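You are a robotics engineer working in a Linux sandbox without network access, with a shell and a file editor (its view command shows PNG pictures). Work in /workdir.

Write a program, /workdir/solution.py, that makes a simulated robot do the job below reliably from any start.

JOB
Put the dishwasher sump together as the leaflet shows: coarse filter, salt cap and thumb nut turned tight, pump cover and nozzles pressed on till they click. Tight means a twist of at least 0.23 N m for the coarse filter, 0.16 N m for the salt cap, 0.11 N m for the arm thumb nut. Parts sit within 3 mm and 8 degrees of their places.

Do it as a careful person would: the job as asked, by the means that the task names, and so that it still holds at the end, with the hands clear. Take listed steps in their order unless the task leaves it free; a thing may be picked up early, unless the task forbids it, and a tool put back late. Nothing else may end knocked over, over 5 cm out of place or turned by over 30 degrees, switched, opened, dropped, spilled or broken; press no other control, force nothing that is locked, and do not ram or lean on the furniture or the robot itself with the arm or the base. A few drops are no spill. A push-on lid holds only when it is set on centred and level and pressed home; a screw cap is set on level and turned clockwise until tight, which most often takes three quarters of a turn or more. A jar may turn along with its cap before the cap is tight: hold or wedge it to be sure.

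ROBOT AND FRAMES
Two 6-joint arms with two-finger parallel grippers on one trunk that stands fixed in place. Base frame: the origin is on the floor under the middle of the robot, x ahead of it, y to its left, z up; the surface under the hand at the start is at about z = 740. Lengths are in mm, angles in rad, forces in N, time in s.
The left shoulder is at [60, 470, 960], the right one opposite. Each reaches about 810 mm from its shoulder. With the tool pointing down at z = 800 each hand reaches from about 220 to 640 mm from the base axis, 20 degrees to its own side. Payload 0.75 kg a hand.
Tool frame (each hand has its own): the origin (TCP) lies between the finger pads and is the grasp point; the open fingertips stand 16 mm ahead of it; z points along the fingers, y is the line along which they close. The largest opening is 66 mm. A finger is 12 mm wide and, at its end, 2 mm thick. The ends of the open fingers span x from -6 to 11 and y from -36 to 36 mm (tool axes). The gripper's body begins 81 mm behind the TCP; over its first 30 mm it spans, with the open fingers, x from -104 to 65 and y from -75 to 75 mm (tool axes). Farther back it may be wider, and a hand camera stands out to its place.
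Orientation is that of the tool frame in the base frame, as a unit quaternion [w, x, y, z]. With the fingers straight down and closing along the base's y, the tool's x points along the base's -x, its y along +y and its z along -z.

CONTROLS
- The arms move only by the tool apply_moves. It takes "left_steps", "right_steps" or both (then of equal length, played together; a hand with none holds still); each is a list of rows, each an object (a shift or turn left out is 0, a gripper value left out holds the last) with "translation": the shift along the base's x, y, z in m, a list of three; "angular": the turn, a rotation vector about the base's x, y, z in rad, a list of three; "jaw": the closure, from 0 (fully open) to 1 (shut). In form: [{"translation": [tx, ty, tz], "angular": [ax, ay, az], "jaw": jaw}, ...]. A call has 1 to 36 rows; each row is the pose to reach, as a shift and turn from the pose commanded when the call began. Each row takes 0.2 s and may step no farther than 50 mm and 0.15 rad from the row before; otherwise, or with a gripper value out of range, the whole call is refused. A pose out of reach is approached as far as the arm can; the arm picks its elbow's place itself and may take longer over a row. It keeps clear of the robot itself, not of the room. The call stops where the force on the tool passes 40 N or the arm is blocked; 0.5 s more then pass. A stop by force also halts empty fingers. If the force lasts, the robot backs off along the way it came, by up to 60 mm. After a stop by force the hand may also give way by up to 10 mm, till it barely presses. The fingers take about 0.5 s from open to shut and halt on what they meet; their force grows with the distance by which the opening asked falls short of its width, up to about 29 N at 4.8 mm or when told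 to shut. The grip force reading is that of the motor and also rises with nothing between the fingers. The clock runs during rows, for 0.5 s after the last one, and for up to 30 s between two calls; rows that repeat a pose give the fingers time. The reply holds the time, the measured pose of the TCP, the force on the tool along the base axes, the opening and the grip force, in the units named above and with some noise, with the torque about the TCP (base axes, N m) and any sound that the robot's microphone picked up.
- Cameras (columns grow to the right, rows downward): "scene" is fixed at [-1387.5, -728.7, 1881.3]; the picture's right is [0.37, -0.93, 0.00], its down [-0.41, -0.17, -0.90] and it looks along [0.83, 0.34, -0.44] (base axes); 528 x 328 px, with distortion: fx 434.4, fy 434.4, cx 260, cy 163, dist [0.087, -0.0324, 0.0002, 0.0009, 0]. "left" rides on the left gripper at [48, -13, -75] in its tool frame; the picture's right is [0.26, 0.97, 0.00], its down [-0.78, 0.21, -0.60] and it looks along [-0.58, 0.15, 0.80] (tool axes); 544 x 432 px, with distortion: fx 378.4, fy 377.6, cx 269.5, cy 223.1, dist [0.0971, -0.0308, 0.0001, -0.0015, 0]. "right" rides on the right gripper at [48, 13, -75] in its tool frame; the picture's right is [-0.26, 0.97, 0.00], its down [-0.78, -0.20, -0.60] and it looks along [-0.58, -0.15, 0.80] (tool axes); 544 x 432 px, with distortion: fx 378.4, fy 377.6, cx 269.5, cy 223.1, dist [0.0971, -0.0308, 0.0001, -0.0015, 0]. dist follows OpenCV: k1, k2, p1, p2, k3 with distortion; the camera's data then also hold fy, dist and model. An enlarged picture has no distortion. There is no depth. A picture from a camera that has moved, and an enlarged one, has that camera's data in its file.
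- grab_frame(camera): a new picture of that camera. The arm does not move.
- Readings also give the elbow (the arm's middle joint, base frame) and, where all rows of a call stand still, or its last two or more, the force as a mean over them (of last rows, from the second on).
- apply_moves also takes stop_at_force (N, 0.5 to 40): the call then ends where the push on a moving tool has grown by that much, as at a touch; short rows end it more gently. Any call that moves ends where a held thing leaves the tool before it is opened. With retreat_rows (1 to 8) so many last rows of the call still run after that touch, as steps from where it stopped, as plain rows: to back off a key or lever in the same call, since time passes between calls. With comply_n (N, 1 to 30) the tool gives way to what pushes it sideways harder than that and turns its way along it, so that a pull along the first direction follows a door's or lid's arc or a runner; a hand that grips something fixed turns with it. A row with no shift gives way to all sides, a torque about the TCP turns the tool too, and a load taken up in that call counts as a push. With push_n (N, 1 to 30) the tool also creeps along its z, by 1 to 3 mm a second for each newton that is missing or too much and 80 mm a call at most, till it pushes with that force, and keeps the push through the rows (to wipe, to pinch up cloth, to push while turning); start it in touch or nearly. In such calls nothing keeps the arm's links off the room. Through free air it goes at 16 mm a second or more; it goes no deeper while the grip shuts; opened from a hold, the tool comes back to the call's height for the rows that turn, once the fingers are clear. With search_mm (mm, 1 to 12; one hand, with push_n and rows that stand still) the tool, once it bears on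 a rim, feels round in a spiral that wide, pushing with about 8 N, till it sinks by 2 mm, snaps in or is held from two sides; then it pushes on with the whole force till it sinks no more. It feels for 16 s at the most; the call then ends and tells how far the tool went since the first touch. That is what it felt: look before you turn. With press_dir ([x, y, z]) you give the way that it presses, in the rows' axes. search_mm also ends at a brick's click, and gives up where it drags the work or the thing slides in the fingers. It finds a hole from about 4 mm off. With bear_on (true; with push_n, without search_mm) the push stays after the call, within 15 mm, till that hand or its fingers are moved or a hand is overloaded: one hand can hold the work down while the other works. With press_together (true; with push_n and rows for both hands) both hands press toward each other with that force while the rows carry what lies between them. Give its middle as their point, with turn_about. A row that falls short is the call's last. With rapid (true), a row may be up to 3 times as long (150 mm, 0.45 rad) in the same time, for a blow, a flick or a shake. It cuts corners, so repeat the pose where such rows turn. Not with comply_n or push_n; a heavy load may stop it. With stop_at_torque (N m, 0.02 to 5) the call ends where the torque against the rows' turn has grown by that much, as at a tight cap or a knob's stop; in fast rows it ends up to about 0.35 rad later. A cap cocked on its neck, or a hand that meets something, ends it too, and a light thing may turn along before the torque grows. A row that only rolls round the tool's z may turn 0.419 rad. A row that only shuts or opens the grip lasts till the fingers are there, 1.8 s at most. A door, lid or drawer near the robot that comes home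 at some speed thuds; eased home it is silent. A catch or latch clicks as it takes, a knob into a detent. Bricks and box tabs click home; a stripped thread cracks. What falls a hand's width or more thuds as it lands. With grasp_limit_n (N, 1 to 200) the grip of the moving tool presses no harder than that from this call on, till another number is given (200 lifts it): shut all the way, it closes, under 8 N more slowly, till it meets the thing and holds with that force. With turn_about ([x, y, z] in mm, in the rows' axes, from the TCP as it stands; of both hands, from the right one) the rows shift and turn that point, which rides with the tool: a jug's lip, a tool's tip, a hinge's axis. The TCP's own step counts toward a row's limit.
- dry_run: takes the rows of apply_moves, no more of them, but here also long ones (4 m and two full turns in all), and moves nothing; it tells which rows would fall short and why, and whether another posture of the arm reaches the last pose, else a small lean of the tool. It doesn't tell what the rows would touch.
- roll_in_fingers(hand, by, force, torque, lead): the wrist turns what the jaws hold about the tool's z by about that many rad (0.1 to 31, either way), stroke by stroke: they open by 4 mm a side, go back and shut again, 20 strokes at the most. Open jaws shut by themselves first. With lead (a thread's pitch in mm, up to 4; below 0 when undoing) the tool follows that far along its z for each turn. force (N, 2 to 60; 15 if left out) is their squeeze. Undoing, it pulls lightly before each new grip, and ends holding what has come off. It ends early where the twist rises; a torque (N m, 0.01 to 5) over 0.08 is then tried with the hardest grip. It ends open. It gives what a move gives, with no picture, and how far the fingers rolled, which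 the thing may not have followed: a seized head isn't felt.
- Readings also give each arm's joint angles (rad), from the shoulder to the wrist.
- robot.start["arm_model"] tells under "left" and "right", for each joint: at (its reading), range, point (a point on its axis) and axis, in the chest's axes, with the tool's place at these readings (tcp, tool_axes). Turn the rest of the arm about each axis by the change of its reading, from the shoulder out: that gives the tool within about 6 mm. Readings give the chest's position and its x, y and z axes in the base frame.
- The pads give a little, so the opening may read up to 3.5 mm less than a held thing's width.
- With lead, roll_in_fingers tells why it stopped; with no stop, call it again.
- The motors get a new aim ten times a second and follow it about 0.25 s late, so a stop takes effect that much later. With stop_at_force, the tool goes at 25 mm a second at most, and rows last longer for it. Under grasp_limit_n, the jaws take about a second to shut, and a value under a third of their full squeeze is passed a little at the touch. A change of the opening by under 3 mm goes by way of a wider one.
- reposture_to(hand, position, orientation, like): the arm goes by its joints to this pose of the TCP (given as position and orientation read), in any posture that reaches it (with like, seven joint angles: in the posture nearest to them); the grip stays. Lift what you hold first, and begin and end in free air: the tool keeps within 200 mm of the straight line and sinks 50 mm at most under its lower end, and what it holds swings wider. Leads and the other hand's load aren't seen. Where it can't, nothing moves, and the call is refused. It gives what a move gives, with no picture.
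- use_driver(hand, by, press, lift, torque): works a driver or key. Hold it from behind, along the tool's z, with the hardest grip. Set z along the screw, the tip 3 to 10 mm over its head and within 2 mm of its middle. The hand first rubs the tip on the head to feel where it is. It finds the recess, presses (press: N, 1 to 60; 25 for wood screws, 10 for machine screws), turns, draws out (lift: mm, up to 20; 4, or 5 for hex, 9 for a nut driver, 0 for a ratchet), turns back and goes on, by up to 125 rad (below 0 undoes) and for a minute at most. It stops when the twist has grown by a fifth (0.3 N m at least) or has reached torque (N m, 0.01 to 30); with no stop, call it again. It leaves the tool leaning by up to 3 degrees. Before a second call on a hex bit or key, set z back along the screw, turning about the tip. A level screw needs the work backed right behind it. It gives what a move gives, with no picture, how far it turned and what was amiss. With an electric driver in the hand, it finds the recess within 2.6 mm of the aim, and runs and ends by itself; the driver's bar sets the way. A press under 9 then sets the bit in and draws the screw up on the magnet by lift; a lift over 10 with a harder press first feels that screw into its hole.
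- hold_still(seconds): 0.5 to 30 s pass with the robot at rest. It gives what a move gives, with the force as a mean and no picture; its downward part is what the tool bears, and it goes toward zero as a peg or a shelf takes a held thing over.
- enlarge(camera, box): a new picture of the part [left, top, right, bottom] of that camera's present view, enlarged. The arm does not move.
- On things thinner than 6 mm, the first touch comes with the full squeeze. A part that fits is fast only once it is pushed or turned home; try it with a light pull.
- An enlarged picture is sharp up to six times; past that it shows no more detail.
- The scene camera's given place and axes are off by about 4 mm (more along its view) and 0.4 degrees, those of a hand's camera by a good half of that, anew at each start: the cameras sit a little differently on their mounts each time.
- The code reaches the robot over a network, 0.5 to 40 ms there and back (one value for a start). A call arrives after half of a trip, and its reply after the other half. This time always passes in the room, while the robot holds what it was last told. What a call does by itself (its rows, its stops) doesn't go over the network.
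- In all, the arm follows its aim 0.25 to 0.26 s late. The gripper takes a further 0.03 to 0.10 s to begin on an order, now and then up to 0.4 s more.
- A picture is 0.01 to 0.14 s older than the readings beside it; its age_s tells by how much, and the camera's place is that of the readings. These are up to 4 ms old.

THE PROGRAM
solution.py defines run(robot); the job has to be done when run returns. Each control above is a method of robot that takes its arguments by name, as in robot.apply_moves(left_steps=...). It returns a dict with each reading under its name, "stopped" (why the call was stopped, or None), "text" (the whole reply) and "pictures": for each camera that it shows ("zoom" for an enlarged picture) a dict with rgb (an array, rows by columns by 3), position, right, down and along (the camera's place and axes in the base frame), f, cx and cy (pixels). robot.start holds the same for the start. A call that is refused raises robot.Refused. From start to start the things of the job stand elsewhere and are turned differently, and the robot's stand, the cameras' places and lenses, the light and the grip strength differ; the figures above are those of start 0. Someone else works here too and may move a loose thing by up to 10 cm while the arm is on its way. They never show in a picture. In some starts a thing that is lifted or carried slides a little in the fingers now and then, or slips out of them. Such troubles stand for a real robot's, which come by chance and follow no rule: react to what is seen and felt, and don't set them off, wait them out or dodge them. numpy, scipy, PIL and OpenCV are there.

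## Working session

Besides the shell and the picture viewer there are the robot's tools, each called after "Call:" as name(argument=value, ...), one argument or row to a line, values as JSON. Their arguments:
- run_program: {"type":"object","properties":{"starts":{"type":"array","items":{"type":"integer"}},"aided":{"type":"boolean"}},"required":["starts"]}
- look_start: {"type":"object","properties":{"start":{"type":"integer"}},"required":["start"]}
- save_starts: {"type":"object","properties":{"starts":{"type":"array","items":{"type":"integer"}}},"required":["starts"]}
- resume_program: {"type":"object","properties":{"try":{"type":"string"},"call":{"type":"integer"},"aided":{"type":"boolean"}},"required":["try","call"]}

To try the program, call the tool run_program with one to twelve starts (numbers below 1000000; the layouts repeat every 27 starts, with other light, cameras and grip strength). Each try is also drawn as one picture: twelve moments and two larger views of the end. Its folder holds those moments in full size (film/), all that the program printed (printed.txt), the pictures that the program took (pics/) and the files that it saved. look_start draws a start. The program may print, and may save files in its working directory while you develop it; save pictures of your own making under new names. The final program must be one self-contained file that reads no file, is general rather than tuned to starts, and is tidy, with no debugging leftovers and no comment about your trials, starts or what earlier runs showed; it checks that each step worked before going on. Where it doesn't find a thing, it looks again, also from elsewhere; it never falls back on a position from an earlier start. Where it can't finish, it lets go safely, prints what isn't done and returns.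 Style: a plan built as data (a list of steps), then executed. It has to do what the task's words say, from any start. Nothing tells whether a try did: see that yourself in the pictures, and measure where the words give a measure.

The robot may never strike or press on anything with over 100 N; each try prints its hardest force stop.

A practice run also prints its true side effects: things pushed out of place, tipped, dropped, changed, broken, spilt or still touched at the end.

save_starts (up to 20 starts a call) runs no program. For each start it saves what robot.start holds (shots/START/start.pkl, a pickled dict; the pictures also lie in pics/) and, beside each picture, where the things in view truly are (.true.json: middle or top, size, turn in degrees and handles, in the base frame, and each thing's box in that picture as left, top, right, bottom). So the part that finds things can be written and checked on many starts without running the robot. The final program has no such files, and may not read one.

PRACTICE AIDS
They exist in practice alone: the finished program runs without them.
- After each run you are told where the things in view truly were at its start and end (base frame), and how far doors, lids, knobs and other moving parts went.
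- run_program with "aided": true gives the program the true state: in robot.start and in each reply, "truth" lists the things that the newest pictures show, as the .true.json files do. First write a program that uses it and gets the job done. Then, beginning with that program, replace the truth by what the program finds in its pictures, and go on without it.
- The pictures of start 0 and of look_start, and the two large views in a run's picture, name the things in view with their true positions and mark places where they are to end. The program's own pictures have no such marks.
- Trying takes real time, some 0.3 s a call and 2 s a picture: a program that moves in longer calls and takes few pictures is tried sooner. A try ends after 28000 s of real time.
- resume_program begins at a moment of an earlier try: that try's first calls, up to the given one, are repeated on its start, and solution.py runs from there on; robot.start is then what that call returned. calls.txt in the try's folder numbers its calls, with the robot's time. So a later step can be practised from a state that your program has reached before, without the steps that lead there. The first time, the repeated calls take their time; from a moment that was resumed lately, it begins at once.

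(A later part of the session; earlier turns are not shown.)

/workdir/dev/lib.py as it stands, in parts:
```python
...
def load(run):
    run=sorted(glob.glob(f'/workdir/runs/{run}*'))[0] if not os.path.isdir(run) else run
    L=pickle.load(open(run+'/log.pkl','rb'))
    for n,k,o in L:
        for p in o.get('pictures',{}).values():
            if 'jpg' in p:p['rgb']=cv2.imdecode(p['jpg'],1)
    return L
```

```bash
cd /workdir; cat dev/y0.py dev/y1.py dev/lib.py dev/v.py dev/b2.py
```

```text
def aim_camera(hand, target, azimuth, pitch, distance, roll=0.0):
    for k in range(12):
        tool = _aim_camera(hand, target, azimuth, pitch + .05 * k, distance, roll)
        if hand.reaches(tool): break
    return tool

def _aim_camera(hand, target, azimuth, pitch, distance, roll=0.0):
    axes = turn(UP * azimuth) @ turn((0, -pitch, 0)) @ DOWN @ turn(UP * roll)
    cam = pose(axes=axes) @ hand.camera.frame
    ray = cam[:3, :3] @ unit(np.array([0, -0.25, 1.0]))
    return pose(np.array(target) - distance * ray - cam[:3, 3], axes)

def calibrate(c, sump):
    for hand in c.hands:
        c.eyes.sight_fingers(hand, hand.whole)
    for hand in c.hands[::-1]:
        c.park(c.hands[hand is c.hands[0]])
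        tgt = carry(sump.pose(), (0, 0, 50)); az = math.atan2(tgt[1] - hand.arm.shoulder[1], tgt[0] - 60)
        for da, pitch, dist, roll in ((0, 0, 330, 0), (0.9, 0.2, 290, 0), (-0.9, 0.2, 290, 0), (0, .5, 300, 0), (0.5, .2, 220, 0)):
            tool = aim_camera(hand, tgt, az + da, pitch, dist, roll)
            if not hand.reaches(tool): say('skip'); continue
            c.travel(hand, tool); p = hand.look(); from_truth(c, c.robot.log[-1][2]['truth'])
            c.eyes.sight(hand, p, sump)
        say(hand.side, np.degrees(hand.errors))

def choose(c, thing, grip, seat, entry, hands=None, least=0):
    room, best = c.room(thing), (-math.inf,)
    for hand in hands or c.hands:
        for tilt in TILTS[TILTS >= least]:
            if grip.ways is None:
                (a, wa), (b, wb) = c.best_way(hand, room, grip, thing.pose(), tilt, WAYS, 30), c.best_way(hand, room, grip, seat, tilt, WAYS, entry + 22)
                options = [(a + b, wa, wb)]
            else:
                options = [(c.best_way(hand, room, grip, thing.pose(), tilt, [w], 30)[0] + c.best_way(hand, room, grip, seat, tilt, [w], entry + 22)[0], w, w) for w in grip.ways]
            for v, wa, wb in options:
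                if v - 15 * tilt > best[0]: best = (v - 15 * tilt, hand, tilt, wa, wb)
    say('choose', thing.name, best[0], best[1].side, np.degrees(best[2:]))
    return best[1:]

def status(hand, tag, goal=None):
    f = hand.held.pose() if hand.held else hand.pose()
    say(tag, 'at', deg(twist_of(inverse(goal) @ f))[:5] if goal is not None else f[:3, 3], 'lag', np.degrees(hand.aim - hand.joints), 'F', hand.force, 'T', hand.torque, 'w', hand.width, hand.reply[hand.side + '_finger_force'])

def truth_of(c, thing):
    for t in c.robot.log[-1][2].get('truth', []):
        if TRUE_NAMES.get(t['name'], t['name']) == thing.name: say('  truth', t['centre'], t['foot_top_z'], t['yaw'], t['tilt'], 'mine', thing.pose()[:3, 3])

def pick(c, hand, thing, grip, way, tilt):
    c.park(c.hands[hand is c.hands[0]])
    hand.opening = grip.opening
    c.travel(hand, c.vantage(hand, carry(thing.pose(), thing.shape.middle), max(135, min(200, 3 * thing.shape.radius)), yaw_of(thing.pose()) + way, tilt))
    c.eyes.sight(hand, c.eyes.zoom(hand, thing, 1.6), thing, np.array([2, 2, 0, 0, 0, .02])); truth_of(c, thing)
    tool = thing.pose() @ grip.tool(way, tilt)
    c.travel(hand, shifted(tool, UP * max(14, thing.shape.skeleton[:, 2].max() - grip.tips + 6)), 1)
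    hand.lower(tool, np.array([3, 0, 15.]), 1.2, 4)
    hand.grip(0.0, 4); status(hand, 'shut')
    contact = pose((*grip.at, grip.tips + 2), yaw=way)
    frame = inverse(hand.pose()) @ thing.pose()
    frame[1, 3] -= (frame @ contact)[1, 3]
    thing.put(hand, frame, [1.0, 0.15, 0.7, 0.012, 0.03, 0.01], contact); hand.held = thing
    hand.glide(shifted(hand.pose(), 30 * UP), 8); status(hand, 'lifted')
    before = thing.frame
    c.eyes.sight(hand, c.eyes.zoom(hand, thing, 1.25), thing); say('change', deg(twist_of(inverse(before @ contact) @ thing.frame @ contact))); truth_of(c, thing)

def insert(c, hand, grip, parent, seat, entry, deep, yaw, side=(0, 0)):
    thing = hand.held; sump = c.eyes.sump
    goal = lambda h: parent.pose() @ seat @ pose((*side, h), yaw=yaw)
    tool = lambda h: goal(h) @ inverse(thing.frame)
    c.travel(hand, tool(entry + 20))
    p = hand.look(); c.eyes.sight(hand, p, sump, np.array([.2, .2, 0, 0, 0, .001])); truth_of(c, thing)
    if parent is not sump: c.eyes.sight(hand, p, parent, np.array([.2, .2, .2, 0.002, .002, .01]))
    c.eyes.sight(hand, c.eyes.zoom(hand, thing, 1.25), thing, np.array([.1, .1, .1, .002, .002, 0]))
    ok = hand.lower(tool(entry + 3), thing.frame[:3, 3], 0.5, 4); status(hand, f'settled {ok}', goal(0))
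    base = goal(0); first = hand.pose(); lead = hand.aim - hand.joints; h0 = h = (inverse(base) @ thing.pose())[2, 3]
    while h > -deep:
        h -= 4 if h > entry - 4 or h < 8 else 10
        aim = hand.solve(shifted(first, (h - h0) * UP)) + lead
        if hand.play(hand.wiggled([aim]) + [aim]): status(hand, 'stop', base); break
        status(hand, f'down {h:.0f}', base)
        if 'heard' in hand.reply['text']: break
        if (inverse(base) @ thing.pose())[2, 3] - h > deep + 2: break

def release(c, hand, grip, parent):
    thing = hand.held
    hand.play([hand.joints + hand.lag(hand.joints, np.zeros(6, int))] * 2)
    hand.grip(min(66, grip.width + 8), 3); thing.hand_to(parent); thing.loosen([.7, .7, 1.5, .02, .02, .02]); hand.held = None
    hand.follow([c.raised(hand, hand.joints, hand.pose()[2, 3] + h) for h in (10, 20, 30, 45)])
    c.eyes.sight(hand, hand.look(), thing); truth_of(c, thing)


def press(hand, base, steps):
    for f in steps:
        if 'heard' in hand.reply['text']: break
        hand.steer([hand.joints], f); status(hand, f'press {f}', base)

def arc(c, hand, room, grip, axis, tilt):
    cloud = hand_points(hand.side, grip.opening); best = []; run = []
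    for way in np.radians(np.arange(360, -361, -5)):
        q = hand.solve(axis @ grip.tool(way, tilt))
        good = hand.arm.allows(q) and room.hand_clearance(hand, q, cloud, 2) >= 5
        if good and run and abs(q - run[-1][1]).max() > 1: run = []
        run = run + [(way, q)] if good else []
        if len(run) > len(best): best = run
    return [w for w, q in best]

def stroke(c, hand, axis, step, push, rows, past, **opt):
    start = inverse(axis) @ hand.pose(); done = 0; room = c.room(); cloud = hand_points(hand.side, hand.width); ways = SINKING
    while past[0] > 0:
        path = [hand.solve(axis @ pose((0, 0, -0.5 * done), yaw=-(done + step * (k + 1))) @ start) for k in range(rows)]
        if not all(hand.arm.allows(q) and room.hand_clearance(hand, q, cloud, 2) >= 3 for q in path): say('end of reach'); break
        aims, ways = hand.lead(path, push, 0.01, ways); done += step * rows
        st = hand.play(aims[1:], **opt)
        rel = twist_of(inverse(axis) @ hand.pose() @ inverse(start))
        say('turn', math.degrees(done), deg(rel), 'lag', np.degrees(hand.aim - hand.joints), 'F', hand.force, 'T', hand.torque, hand.width)
        if hand.torque[2] > 0.27 or past[0] < 6: past[0] -= 1
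        if st: return st

def screw(c, hand, grip, base, strokes, tilt):
    thing = hand.held; past = [6]; hand.play(hand.wiggled([hand.joints + hand.lag(hand.joints, SINKING)]))
    for k in range(strokes):
        z = hand.held.pose()[2, 3]; axis = pose(np.r_[base[:2, 3], z]); say('stroke', k, 'z', z - c.eyes.sump.pose()[2, 3])
        stroke(c, hand, axis, 0.1, 2, 3, past)
        if past[0] <= 0 or k == strokes - 1: break
        axis = pose(np.r_[base[:2, 3], hand.held.pose()[2, 3]]); room = c.room()
        hand.play([hand.joints + hand.lag(hand.joints, STILL)]); hand.grip(grip.opening, 2)
        arcs = [(arc(c, hand, room, grip, axis, t), t) for t in TILTS[:8]]; say('arcs', [len(a) * 5 for a, t in arcs])
        ways, tilt = max(arcs, key=lambda a: min(len(a[0]), 30) - 10 * a[1]); say('arc', math.degrees(ways[0]), math.degrees(tilt))
        thing.hand_to(c.eyes.sump); hand.held = None
        tool = axis @ grip.tool(ways[0], tilt); hand.glide(shifted(hand.pose(), 22 * UP), rest=0); c.travel(hand, shifted(tool, 18 * UP), 1); hand.lower(tool, np.array([3, 0, 15.]), 1.0, 4)
        hand.grip(0., 4); thing.hand_to(hand); hand.held = thing; status(hand, 'regrip')

def run(robot):
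    r = Recorder(robot)
    try:
        c = Cell(r); from_truth(c, robot.start['truth'])
        get = lambda n: [t for t in c.eyes.things if t.name == n and t.parent is c.eyes.table][0]
        sump = c.eyes.sump = get('sump'); calibrate(c, sump); arm = get('spray arm')
        Q = math.pi / 2
        for name, grip, parent, seat, entry, deep in (
                ('fine filter', Grip(45.6, 50), sump, pose((*FILTER_NECK, 10)), 46.5, 3),
                ('salt cap', Grip(56.4, 5), sump, pose((*SALT_NECK, 56.3)), 5.4, 3),
                ('bearing ring', Grip(27.6, 2), sump, pose((*SPINDLE, 84)), 32.3, 3),
                ('coarse filter', Grip(51.2, 44), sump, pose((*FILTER_NECK, 22.7)), 45.3, 3),
                ('spray arm', Grip(37, 3, ways=(0, 2 * Q, .4, -.4, 2 * Q + .4, 2 * Q - .4)), sump, pose((*SPINDLE, 93)), 23.3, 3),
                ('thumb nut', Grip(29.6, 4), sump, pose((*SPINDLE, 106)), 10.3, 3),
                ('blue nozzle', Grip(16, 3), arm, pose((INNER_PEG, 0, BLADE)), 7.8, 3),
                ('orange nozzle', Grip(16, 3), arm, pose((OUTER_PEG, 0, BLADE)), 7.8, 3)):
            thing = get(name); hand, tilt, wa, wb = choose(c, thing, grip, parent.pose() @ seat, entry)
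            pick(c, hand, thing, grip, wa, tilt)
            insert(c, hand, grip, parent, seat, entry, deep, wb - wa)
            base = parent.pose() @ seat @ pose(yaw=wb - wa)
            keep((c, hand, grip, base), name)
            if 'nozzle' in name: press(hand, base, (3, 3, 3, 3, 3))
            if name in ('salt cap', 'coarse filter', 'thumb nut'): screw(c, hand, grip, base, 8, tilt)
            release(c, hand, grip, parent)
    except Exception:
        import traceback; say(traceback.format_exc()); print(traceback.format_exc()[-300:])
    r.save()
import sys,pickle,json,glob,os,time
for f in sorted(glob.glob('/workdir/src/[a-w]_*.py')):
    exec(compile(open(f).read(),f,'exec'))
np.set_printoptions(suppress=True,linewidth=200,precision=2)
def draw(pic,things,others=(),scale=2,img=None,crop=None):
    im=cv2.resize(np.clip(pic.rgb,0,255).astype(np.uint8)[:,:,::-1],None,fx=scale,fy=scale,interpolation=cv2.INTER_CUBIC) if img is None else img
    for k,(sh,fr) in enumerate(things):
        o=Outline(pic,sh,fr,list(others)+[t for j,t in enumerate(things) if j!=k],spacing=6/scale)
        if not len(o.points):continue
        for u,kn in zip((o.pixels()+.5)*scale-.5,o.known):
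            cv2.circle(im,tuple(np.round(u*8).astype(int)),5,[(0,0,255),(255,0,255),(0,200,0),(255,128,0)][k%4] if kn else (0,200,255),-1,cv2.LINE_AA,3)
    return im
def tile(ims,cols,out='/workdir/m.png',sc=1):
    ims=[cv2.resize(i,None,fx=sc,fy=sc,interpolation=cv2.INTER_AREA) if sc!=1 else i for i in ims]
    H=max(i.shape[0] for i in ims);W=max(i.shape[1] for i in ims)
    M=np.zeros((H*-(-len(ims)//cols),W*cols,3),np.uint8)
    for k,i in enumerate(ims):M[k//cols*H:k//cols*H+i.shape[0],k%cols*W:k%cols*W+i.shape[1]]=i
    cv2.imwrite(out,M)
def bundle(make,par,free,pics,frames,others=None,reaches=(10,8,6,4,3,3),spread=(30,30,30,.2,.2,.2),psig=3.0,verbose=True):
    """joint fit of shape parameters and one pose per picture"""
    par=dict(par);frames=list(frames);n=len(free)
    for reach in reaches:
        sh=make(**par);shs=[make(**{**par,k:par[k]+1e-3}) for k in free];data=[]
        for j,(p,F) in enumerate(zip(pics,frames)):
            o=Outline(p,sh,F,others[j] if others else ());eye=inverse(F)[:3,3];base=o.pixels();J=[]
            full=len(sh.edges(eye,o.step)[0])
            for s2 in shs:
                P=s2.edges(eye,o.step)[0]
                if len(P)!=full: J.append(np.zeros(len(base)));continue
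                d=((p.project(carry(F,P[o.index]))-base)*o.normals).sum(1)/1e-3
                d[np.abs(d)>200]=0;J.append(d)
            data.append((np.array(J).T.reshape(len(base),n),o.slopes(),*o.crossings(reach)))
        x=np.zeros(n+6*len(pics))
        for slack in np.geomspace(reach*.7,max(.8,reach/5),6):
            H=np.diag(np.r_[np.full(n,1/psig**2),np.tile(1/np.square(spread),len(pics))]);g=np.zeros(len(x));res=[]
            for j,(A,B,st,of) in enumerate(data):
                idx=np.r_[np.arange(n),n+6*j+np.arange(6)];J=np.c_[A,B]
                f,m=match(st,of,J@x[idx],slack)
                H[np.ix_(idx,idx)]+=J.T@(J*m[:,None]);g[idx]+=J.T@(m*f)
                res.append(np.mean((np.abs(f-J@x[idx])<1.2)&(m>.12)))
            x=np.linalg.solve(H,g)
        for i,k in enumerate(free):par[k]+=x[i]
        frames=[F@nudge(x[n+6*j:n+6*j+6]) for j,F in enumerate(frames)]
    sd=np.sqrt(np.diag(np.linalg.inv(H)))
    if verbose:
        print('share',np.round(res,2));print(', '.join(f'{k}={par[k]:.2f}({sd[i]:.2f})' for i,k in enumerate(free)))
    return par,frames

def match(strength, offsets, expected, slack):
    """For each edge the likeliest crossing near the expected offset: its offset and its weight."""
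    merit = np.tanh(strength / 10) * np.exp(-0.5 * ((offsets - expected[:, None]) / slack) ** 2)
    rows, best = np.arange(len(merit)), merit.argmax(1)
    return offsets[rows, best], merit[rows, best]



def trace(*a,**k):pass
def load(run):
    run=sorted(glob.glob(f'/workdir/runs/{run}*'))[0] if not os.path.isdir(run) else run
    L=pickle.load(open(run+'/log.pkl','rb'))
    for n,k,o in L:
        for p in o.get('pictures',{}).values():
            if 'jpg' in p:p['rgb']=cv2.imdecode(p['jpg'],1)
    return L
# v.py run idx... [-n no overlay] [-sX scale] [-cN cols]
exec(open('/workdir/dev/lib.py').read())
a=sys.argv[1:];L=load(a[0]);idx=[int(x) for x in a[1:] if x[0]!='-'];sc=float(([x[2:] for x in a if x.startswith('-s')]+[1])[0]);cols=int(([x[2:] for x in a if x.startswith('-c')]+[3])[0])
ims=[]
for i in idx:
    o=L[i][2];d=list(o['pictures'].values())[0];p=Picture(d);im=cv2.resize(np.ascontiguousarray(np.asarray(d['rgb'])[:,:,::-1]),None,fx=sc,fy=sc,interpolation=cv2.INTER_CUBIC if sc>=1 else cv2.INTER_AREA)
    if '-n' not in a:
        for name,F,own,w in o.get('fits',[]):
            im=draw(p,[(SHAPES[name],F)],[(finger_shape(w),own),(knuckle_shape(w),own)],scale=sc,img=im)
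    cv2.putText(im,str(i),(4,16),0,.55,(0,255,255),2);ims.append(im)
tile(ims,min(cols,len(ims)))
exec(open('/workdir/dev/lib.py').read())
L=load(sys.argv[1]);st=L[0][2];A={h:Arm(h,st) for h in('left','right')};cmd={};a,b=int(sys.argv[2]),int(sys.argv[3]);prev={}
for i,(n,k,o) in enumerate(L):
    if n=='reposture_to':
        cmd[k['hand']]=pose(k['position'],Rotation.from_quat(np.roll(k['orientation'],-1)).as_matrix());prev[k['hand']]=A[k['hand']].reading(o)
    if n=='apply_moves':
        h='left' if 'left_steps' in k else 'right';rows=k[h+'_steps'];T=[pose(cmd[h][:3,3]+1000*np.array(r['translation']),turn(r['angular'])@cmd[h][:3,:3]) for r in rows]
        q=A[h].reading(o)
        if a<=i<=b:
            print(i,h,len(rows),'rows; moved',np.degrees(q-prev[h]),'lag',np.degrees(A[h].solve(T[-1])-q),'q',np.degrees(q).round(0))
            if '-v' in sys.argv:
                for t in [cmd[h]]+T:print('      ',np.degrees(A[h].solve(t)-prev[h]))
        cmd[h]=T[-1];prev[h]=q
```

View /workdir/start0/pics/000_scene.png

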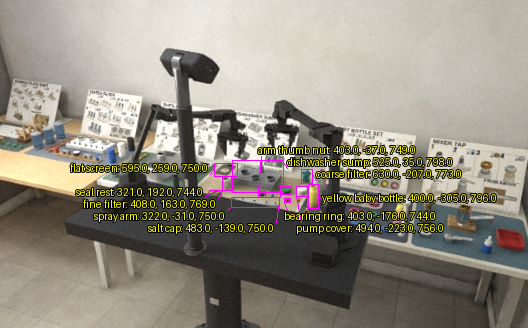

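View /workdir/lay.png

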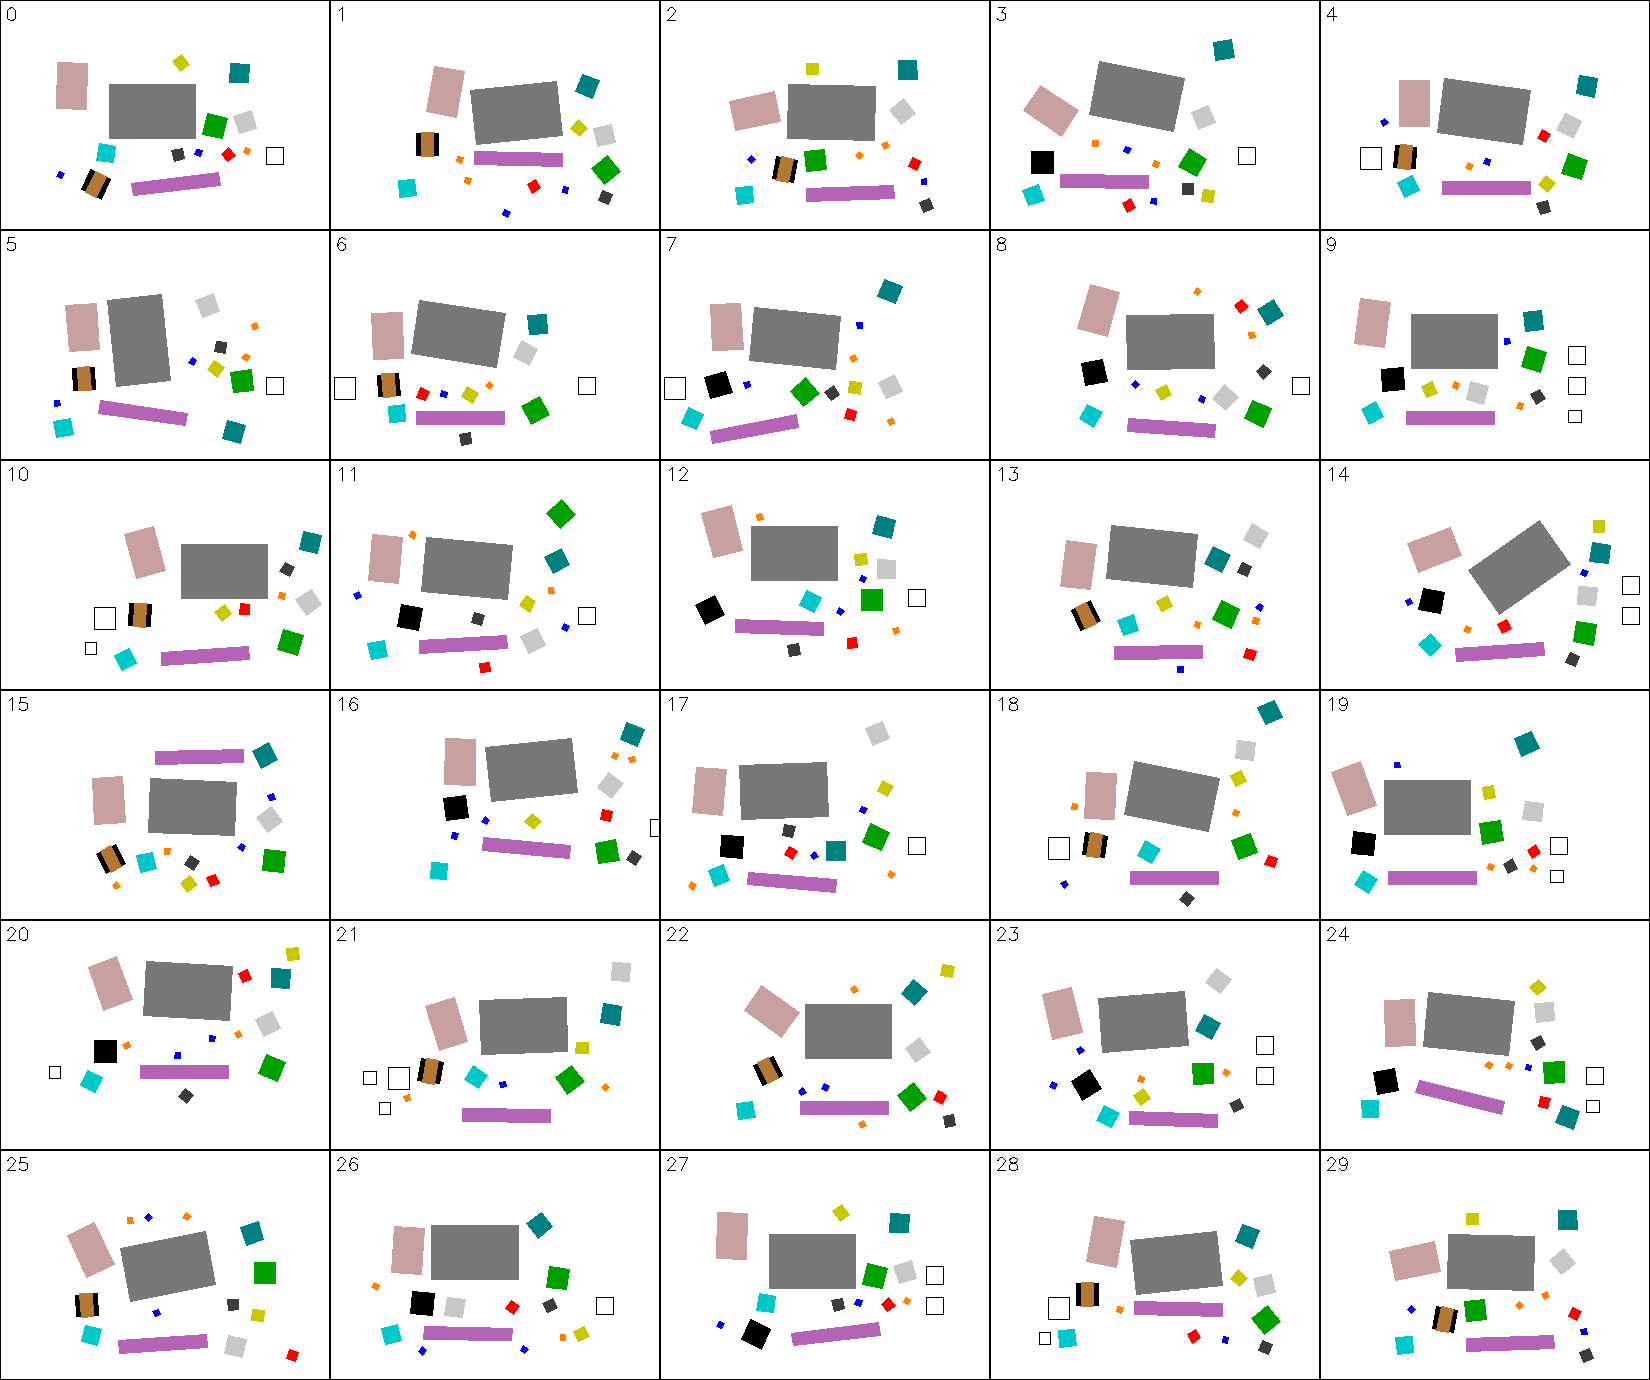

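```bash
cd /workdir; ls shots/0 shots/0/pics; cat shots/0/pics/*left*.true.json | head -c 1500; echo; cat dev/a5.py; ls runs; cat lay.py
```

```text
shots/0:
pics
start.pkl

shots/0/pics:
000_left.json
000_left.png
000_left.true.json
000_right.json
000_right.png
000_right.true.json
000_scene.json
000_scene.png
000_scene.true.json
{"time_s": 0.0, "things": [{"name": "dishwasher sump", "centre": [525.0, 35.0, 798.0], "size": [240.0, 150.0, 117.0], "yaw": -90.0, "tilt": 0, "foot_top_z": [740.0, 857.0], "box": [56, 136, 302, 331]}, {"name": "sump seal", "centre": [321.0, 192.0, 751.0], "size": [61.0, 61.0, 4.0], "yaw": -115.0, "tilt": 0, "foot_top_z": [749.0, 753.0], "box": [365, -4, 456, 74]}, {"name": "flat screen", "centre": [595.0, 259.0, 750.0], "size": [84.0, 128.0, 20.0], "yaw": -91.0, "tilt": 0, "foot_top_z": [740.0, 760.0], "box": [298, 246, 396, 333]}, {"name": "fine filter", "centre": [408.0, 163.0, 769.0], "size": [46.0, 46.0, 58.0], "yaw": 172.0, "tilt": 0, "foot_top_z": [740.0, 798.0], "box": [297, 101, 367, 185]}, {"name": "pump impeller", "centre": [658.0, -44.0, 753.0], "size": [34.0, 32.0, 26.0], "yaw": -141.0, "tilt": 0, "foot_top_z": [740.0, 766.0], "box": [55, 282, 91, 310]}, {"name": "bearing ring", "centre": [403.0, -176.0, 744.0], "size": [28.0, 27.0, 9.0], "yaw": 133.0, "tilt": 0, "foot_top_z": [740.0, 749.0]}, {"name": "spray arm", "centre": [322.0, -31.0, 750.0], "size": [244.0, 36.0, 19.0], "yaw": -83.0, "tilt": 0, "foot_top_z": [740.0, 759.0]}, {"name": "coarse filter", "centre": [630.0, -207.0, 773.0], "size": [52.0, 52.0, 65.0], "yaw": 179.0, "tilt": 0, "foot_top_z": [740.0, 805.0]}, {"name": "pump cover", "centre": [494.0, -223.0, 756.0], "size": [51.0, 51.0, 32.0], "yaw": 18.0, "tilt": 0, "foot_top_z": [740.0, 772.0]}, {"name": "salt cap", "centre":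 [483.0, -139.0, 750.0],
exec(open('/workdir/dev/lib.py').read())
L=pickle.load(open('runs/010_start0/log.pkl','rb'))
ims=[np.ascontiguousarray(L[i-1]['pictures']['right']['rgb'][:,:,::-1]) for i,o in enumerate(L) if isinstance(o.get('P'),str)]
tile(ims,4,sc=.9)
st=pickle.load(open('shots/0/start.pkl','rb'));A={h:Arm(h,st) for h in('left','right')};DOWN=np.diag([-1.,1,-1])
def need(h,p):
    az=math.atan2(p[1]-A[h].shoulder[1],p[0]-60)
    for t in range(0,80,2):
        if A[h].allows(A[h].solve(pose(p,turn(UP*az)@turn([0,-np.radians(t),0])@DOWN))):return t
    return 99
def truth(s):
    th={}
    for c in ['scene','left','right']:
        for t in json.load(open(f'shots/{s}/pics/000_{c}.true.json'))['things']:th[(t['name'],tuple(t['centre']))]=t
    return list(th.values())
if __name__=='__main__':
  for s in range(27):
    th=truth(s);su=[t for t in th if t['name']=='dishwasher sump'][0];W=pose((*su['centre'][:2],740),yaw=np.radians(su['yaw']))
    out=''
    for n,p in(('filt',(-68,-8,65)),('pump',(10,-44,75)),('salt',(86,-32,75)),('spin',(10,34,105))):
        out+=f" {n} {need('left',carry(W,p)):2d}/{need('right',carry(W,p)):2d}"
    far=[(t['name'].split()[-1],min(need(h,np.r_[t['centre'][:2],t['foot_top_z'][1]+4]) for h in A)) for t in th if t['name']!='dishwasher sump']
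    print(f"{s:2d}",su['centre'][:2],su['yaw'],out,[f for f in far if f[1]>0])
003_start0
004_start0
005_start5
006_start0
007_start0
007_start2
007_start22
008_start0
009_start0
010_start0
011_start2
011_start22
012_start2
013_start0
014_start0
015_start4
016_start4
017_start4
018_start4
019_start4
020_start4
import json,pickle,numpy as np,cv2
W=330
tiles=[]
col={'dishwasher sump':(120,120,120),'sump seal':(0,0,0),'flat screen':(160,160,200),'fine filter':(200,200,0),'pump impeller':(0,200,200),'bearing ring':(0,0,255),'spray arm':(180,100,180),'coarse filter':(128,128,0),'pump cover':(200,200,200),'salt cap':(0,160,0),'arm thumb nut':(60,60,60),'blue nozzle':(255,0,0),'orange nozzle':(0,128,255),'seal rest':(50,120,180)}
for s in range(30):
    th={}
    for c in ['scene','left','right']:
        for t in json.load(open(f'shots/{s}/pics/000_{c}.true.json'))['things']:
            th[(t['name'],tuple(t['centre']))]=t
    st=pickle.load(open(f'shots/{s}/start.pkl','rb'))
    im=np.full((230,W,3),255,np.uint8)
    P=lambda x,y:(int(W/2-y*0.36),int(300-x*0.36))
    for (n,c),t in th.items():
        a=np.radians(t['yaw']);u=np.array([np.cos(a),np.sin(a)]);v=np.array([-u[1],u[0]])
        pts=[P(*(np.array(c[:2])+i*u*t['size'][0]/2+j*v*t['size'][1]/2)) for i,j in [(1,1),(1,-1),(-1,-1),(-1,1)]]
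        if n in col: cv2.fillPoly(im,[np.array(pts)],col[n])
        else: cv2.polylines(im,[np.array(pts)],True,(0,0,0))
    cv2.putText(im,str(s),(5,20),0,0.6,(0,0,0))
    cv2.rectangle(im,(0,0),(W-1,229),(0,0,0))
    tiles.append(im)
    su=[t for (n,c),t in th.items() if n=='dishwasher sump'][0]
    print(s,len([1 for n,c in th if n in col]),su['centre'],su['size'],su['yaw'],su['foot_top_z'],st['left_position'],st['right_position'],st['chest position'],[n for n,c in th if n not in col])
cv2.imwrite('lay.png',np.vstack([np.hstack(tiles[i*5:i*5+5]) for i in range(6)]))
```

```bash
cd /workdir; ls -ld --time-style=full-iso runs/007* runs/011* runs/01[2-9]* runs/020*| awk '{print $7,$9}'; ls runs/020_start4 | head -20; ls runs/020_start4/pics | wc -l; python3 - <<'E'
exec(open('/workdir/dev/lib.py').read())
L=load('020')
import collections
print(collections.Counter((n,tuple(o.get('pictures',{}))) for n,k,o in L))
print(sum(len(k.get('left_steps',k.get('right_steps',[]))) for n,k,o in L), [o['time'] for n,k,o in L if 'time' in o][-1])
E
sed -i '2,4d' dev/a5.py; python3 dev/a5.py
```

```text
05:03:53.271676301 runs/007_start0
05:03:52.111676252 runs/007_start2
05:03:57.007676458 runs/007_start22
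05:34:24.559753541 runs/011_start2
05:34:35.195753990 runs/011_start22
05:40:02.135767780 runs/012_start2
05:45:31.459781670 runs/013_start0
06:03:52.519828111 runs/014_start0
06:07:23.631837015 runs/015_start4
06:11:38.903847782 runs/016_start4
06:17:06.287861591 runs/017_start4
06:22:24.935875031 runs/018_start4
06:26:40.455885808 runs/019_start4
06:38:14.147915067 runs/020_start4
calls.txt
film
film.png
log.pkl
pics
printed.txt
solution.py
state_227.pkl
state_249.pkl
state_347.pkl
state_372.pkl
state_42.pkl
state_65.pkl
trace.txt
84
Counter({('apply_moves', ()): 334, ('enlarge', ('zoom',)): 18, ('grab_frame', ('right',)): 14, ('grab_frame', ('left',)): 7, ('reposture_to', ()): 2, ('start', ('scene', 'right', 'left')): 1})
1785 572.7
 0 [525.0, 35.0] -90.0  filt  0/44 pump  6/16 salt 24/ 2 spin 22/32 [('impeller', 52), ('filter', 10)]
 1 [519.0, -60.0] -84.0  filt 14/16 pump 26/ 0 salt 99/ 0 spin 42/14 [('screen', 6)]
 2 [521.0, -18.0] -91.0  filt  6/28 pump 16/ 4 salt 36/ 0 spin 32/20 [('impeller', 48), ('filter', 10)]
 3 [565.0, 51.0] -101.0  filt  8/99 pump  8/30 salt 24/12 spin 30/44 [('filter', 30)]
 4 [523.0, 4.0] -98.0  filt  4/36 pump 10/10 salt 28/ 0 spin 28/24 []
 5 [526.0, 72.0] -174.0  filt 18/99 pump  0/46 salt  0/24 spin 12/28 [('cover', 20)]
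 6 [545.0, 102.0] -99.0  filt  0/99 pump  0/38 salt 10/20 spin 16/56 [('filter', 8)]
 7 [532.0, 83.0] -96.0  filt  0/99 pump  0/30 salt 12/12 spin 16/46 [('filter', 22), ('nozzle', 10)]
 8 [522.0, -43.0] -89.0  filt 12/22 pump 22/ 0 salt 46/ 0 spin 38/16 [('screen', 12), ('ring', 4), ('nozzle', 34)]
 9 [525.0, 85.0] -90.0  filt  0/99 pump  0/28 salt 14/12 spin 14/46 [('filter', 6), ('nozzle', 8)]
10 [525.0, -165.0] -90.0  filt 42/ 0 pump 99/ 0 salt 99/ 0 spin 99/ 0 [('screen', 20)]
11 [532.0, 77.0] -95.0  filt  0/99 pump  0/28 salt 14/12 spin 16/44 [('cap', 30), ('nozzle', 6)]
12 [575.0, 85.0] -90.0  filt  0/99 pump  6/38 salt 24/24 spin 24/99 [('screen', 2), ('impeller', 6), ('filter', 20), ('nozzle', 26)]
13 [565.0, 8.0] -96.0  filt 12/50 pump 18/18 salt 36/ 4 spin 38/36 []
14 [535.0, -95.0] -55.0  filt 22/ 2 pump 50/ 0 salt 99/ 0 spin 50/14 [('screen', 8), ('impeller', 4)]
15 [507.0, -77.0] -92.0  filt 16/12 pump 26/ 0 salt 56/ 0 spin 44/ 6 [('arm', 32), ('filter', 8)]
16 [612.0, -102.0] 96.0  filt 99/14 pump 99/34 salt 54/44 spin 60/14 [('screen', 28), ('filter', 18), ('nozzle', 4), ('nozzle', 4)]
17 [554.0, 114.0] -88.0  filt  0/99 pump  0/42 salt 14/26 spin 14/99 [('cover', 46)]
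18 [537.0, -46.0] 79.0  filt 56/ 0 pump 44/24 salt 26/40 spin 22/10 [('filter', 42), ('cover', 14)]
19 [507.0, 160.0] -90.0  filt  0/99 pump  0/48 salt  0/26 spin  0/99 [('impeller', 22), ('filter', 38), ('nozzle', 4)]
20 [636.0, -64.0] -93.0  filt 46/50 pump 99/20 salt 99/10 spin 99/40 [('screen', 26), ('impeller', 30), ('ring', 22), ('filter', 10)]
21 [540.0, -80.0] -88.0  filt 22/18 pump 36/ 0 salt 99/ 0 spin 56/14 [('cover', 14)]
22 [525.0, -65.0] -90.0  filt 16/18 pump 28/ 0 salt 99/ 0 spin 46/14 [('screen', 4), ('impeller', 14), ('filter', 6), ('nozzle', 34)]
23 [550.0, 32.0] -85.0  filt  2/50 pump 12/20 salt 32/ 8 spin 28/40 [('cover', 22)]
24 [544.0, 45.0] -96.0  filt  2/99 pump  6/22 salt 24/ 8 spin 26/38 [('impeller', 22), ('cover', 2)]
25 [510.0, -9.0] -79.0  filt  0/24 pump 14/ 2 salt 36/ 0 spin 28/22 [('nozzle', 30), ('nozzle', 48), ('nozzle', 42)]
26 [548.0, 56.0] -90.0  filt  0/99 pump  6/26 salt 24/12 spin 24/44 [('filter', 20)]
```

```bash
cd /workdir; grep -n -i "stopped\|TEXT" runs/020_start4/trace.txt | cut -c1-260 | head -20; cat runs/020_start4/printed.txt | tail -20 | cut -c1-400
```

```text
114:[95] STOPPED stopped in row 1 (right hand): the force on the tool passed its limit at 40 N (the readings are from after the stop); the commanded pose is now the measured one
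132:[110] TEXT right hand out of reach, approached as far as the arm can: row 1 (row 1: the arm is stretched; short by 3.0 mm and 0.017 rad)
tion.py", line 1206, in screw
    ways, tilt = max(arcs, key=lambda a: min(len(a[0]), 30) - 10 * a[1]); say('arc', math.degrees(ways[0]), math.degrees(tilt))
                                                                                                  ~~~~^^^
IndexError: list index out of range
```

```bash
cd /workdir; python3 dev/b2.py 020 92 116 | cut -c1-200; sed -n 108,116p runs/020_start4/trace.txt | cut -c1-240
```

```text
92 right 4 rows; moved [-0.    0.03 -0.04  0.   -0.28  0.52] lag [-0.12  0.69  0.    0.34 -1.22 -1.58] q [  42.   53.   52.    2.   73. -170.]
93 right 4 rows; moved [-0.06 -0.32  0.64  0.13 -0.95 -0.57] lag [-0.06  1.57 -0.25  0.4  -1.01 -2.01] q [  42.   52.   52.    2.   72. -170.]
94 right 4 rows; moved [-0.03  0.01  0.01  0.1  -0.06 -0.4 ] lag [-0.03  2.13  0.12  0.5  -1.37 -2.15] q [  42.   52.   52.    3.   72. -171.]
95 right 4 rows; moved [-0.17 -0.   -0.09 -0.4  -0.09 -0.34] lag [ 0.15  2.13  0.22  0.9  -1.28 -1.8 ] q [  42.   52.   52.    2.   72. -171.]
96 right 3 rows; moved [-0.13 -0.05  0.08 -0.92  0.16 17.53] lag [ 0.35  1.54  0.76  1.73 -2.   -2.07] q [  42.   52.   52.    1.   72. -153.]
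97 right 3 rows; moved [ 0.29  0.01 -0.72 -0.8   1.23 17.7 ] lag [ 0.18  1.23  2.12  2.39 -3.68 -2.45] q [  42.   52.   52.    0.   74. -136.]
98 right 3 rows; moved [ 0.13 -0.04 -0.49 -0.22  0.91 17.3 ] lag [ 0.2   1.11  3.36  2.48 -4.96 -2.38] q [  43.   52.   51.    0.   75. -118.]
99 right 3 rows; moved [ 0.36  0.65 -1.38 -0.47  1.51 17.59] lag [-0.    0.4   4.91  2.76 -6.59 -2.57] q [  43.   53.   50.   -0.   76. -101.]
100 right 3 rows; moved [ 0.1   0.71 -1.23  0.02  1.17 17.07] lag [ 0.06 -0.25  6.05  2.56 -7.7  -2.24] q [ 43.  54.  49.  -0.  77. -84.]
101 right 3 rows; moved [-0.02  1.47 -3.66  0.16  2.31 17.3 ] lag [ 0.24 -1.62  8.74  2.22 -9.84 -2.15] q [ 43.  55.  45.  -0.  80. -67.]
102 right 3 rows; moved [ 0.03 -0.03 -2.01  0.41  1.7  17.02] lag [  0.34  -3.88  10.66   1.66 -11.38  -1.81] q [ 43.  55.  43.   0.  81. -50.]
103 right 3 rows; moved [-0.04 -0.01 -0.54  0.62  0.66 16.9 ] lag [  0.47  -3.5   10.47   0.94 -11.53  -1.4 ] q [ 43.  55.  42.   1.  82. -33.]
104 right 3 rows; moved [-0.16  0.09 -1.87  0.69  0.92 16.9 ] lag [  0.67  -3.16  11.49   0.2  -11.87  -1.05] q [ 43.  55.  41.   2.  83. -16.]
105 right 3 rows; moved [-0.23  0.69 -0.69  0.78  1.   16.9 ] lag [  0.9   -3.3   11.89  -0.56 -12.17  -0.76] q [43. 56. 40.  2. 84.  1.]
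106 right 3 rows; moved [-0.44  0.12 -0.19  0.94  0.   16.67] lag [  1.29  -2.97  11.22  -1.44 -11.59  -0.31] q [42. 56. 40.  3. 84. 18.]
107 right 3 rows; moved [-0.39  0.11 -0.01  0.8  -0.3  16.73] lag [  1.58  -2.7   10.48  -2.12 -10.79   0.04] q [42. 56. 40.  4. 84. 35.]
108 right 1 rows; moved [-0.51  2.42 -9.11  0.57  6.8   0.  ] lag [  1.37  -4.76  14.29  -1.81 -12.32  -0.81] q [41. 59. 30.  5. 90. 35.]
109 right 2 rows; moved [-0.    0.35 -0.07 -0.    0.13  0.11] lag [  1.37  -5.11  14.36  -1.81 -12.45  -0.92] q [41. 59. 30.  5. 91. 35.]
110 right 4 rows; moved [ -0.33   4.81 -12.15   0.39   7.38   1.49] lag [  1.17  -7.84  16.32  -1.63 -10.33  -2.58] q [41. 64. 18.  5. 98. 36.]
111 right 22 rows; moved [   0.98   -9.35   19.73   -2.58  -10.97 -126.62] lag [ 0.13 -5.69  7.35  2.12 -5.52 -3.88] q [ 42.  54.  38.   3.  87. -90.]
112 right 17 rows; moved [  0.52  -3.38  11.98  -0.51 -10.25 -78.78] lag [ 0.41  0.92 -0.45  1.24  0.77 -3.21] q [  42.   51.   50.    2.   77. -169.]
113 right 4 rows; moved [ 0.    0.64  0.42  0.57 -0.39 -1.72] lag [ 0.42  0.72 -0.58  1.4   0.92 -3.19] q [  42.   52.   50.    3.   76. -171.]
114 right 4 rows; moved [-0.01  0.07  0.    0.11 -0.    0.  ] lag [ 0.43  0.66 -0.58  1.28  0.92 -3.19] q [  42.   52.   50.    3.   76. -171.]
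115 right 4 rows; moved [ 0.01  0.8   1.13 -0.51 -2.48 18.51] lag [ 0.16  0.48 -0.06  1.68  0.3  -3.18] q [  42.   53.   52.    2.   74. -152.]
116 right 3 rows; moved [ 0.06 -0.07 -0.29 -0.27  0.23 17.42] lag [ 0.16 -2.23  0.91  2.11 -0.79 -3.44] q [  42.   52.   51.    2.   74. -135.]
[90] travel right 840.21 miss [-0.85 -1.17 -1.47]
[90] lower miss [  0.82   1.18 -16.53]
[91] lower miss [ -0.19   0.77 -10.11]
[92] lower miss [-1.05  0.01 -9.99]
[93] lower miss [-1.96 -0.77 -9.98]
[94] lower miss [-2.01 -0.94 -9.87]
[95] STOPPED stopped in row 1 (right hand): the force on the tool passed its limit at 40 N (the readings are from after the stop); the commanded pose is now the measured one
[95] regrip at [469.41 -72.86 787.76] lag [0. 0. 0. 0. 0. 0.] F [-1.8 -2.4 -0.7] T [ 0.13 -0.13  0.02] w 48.50 0.30
[95] stroke 2 z 47.86
```

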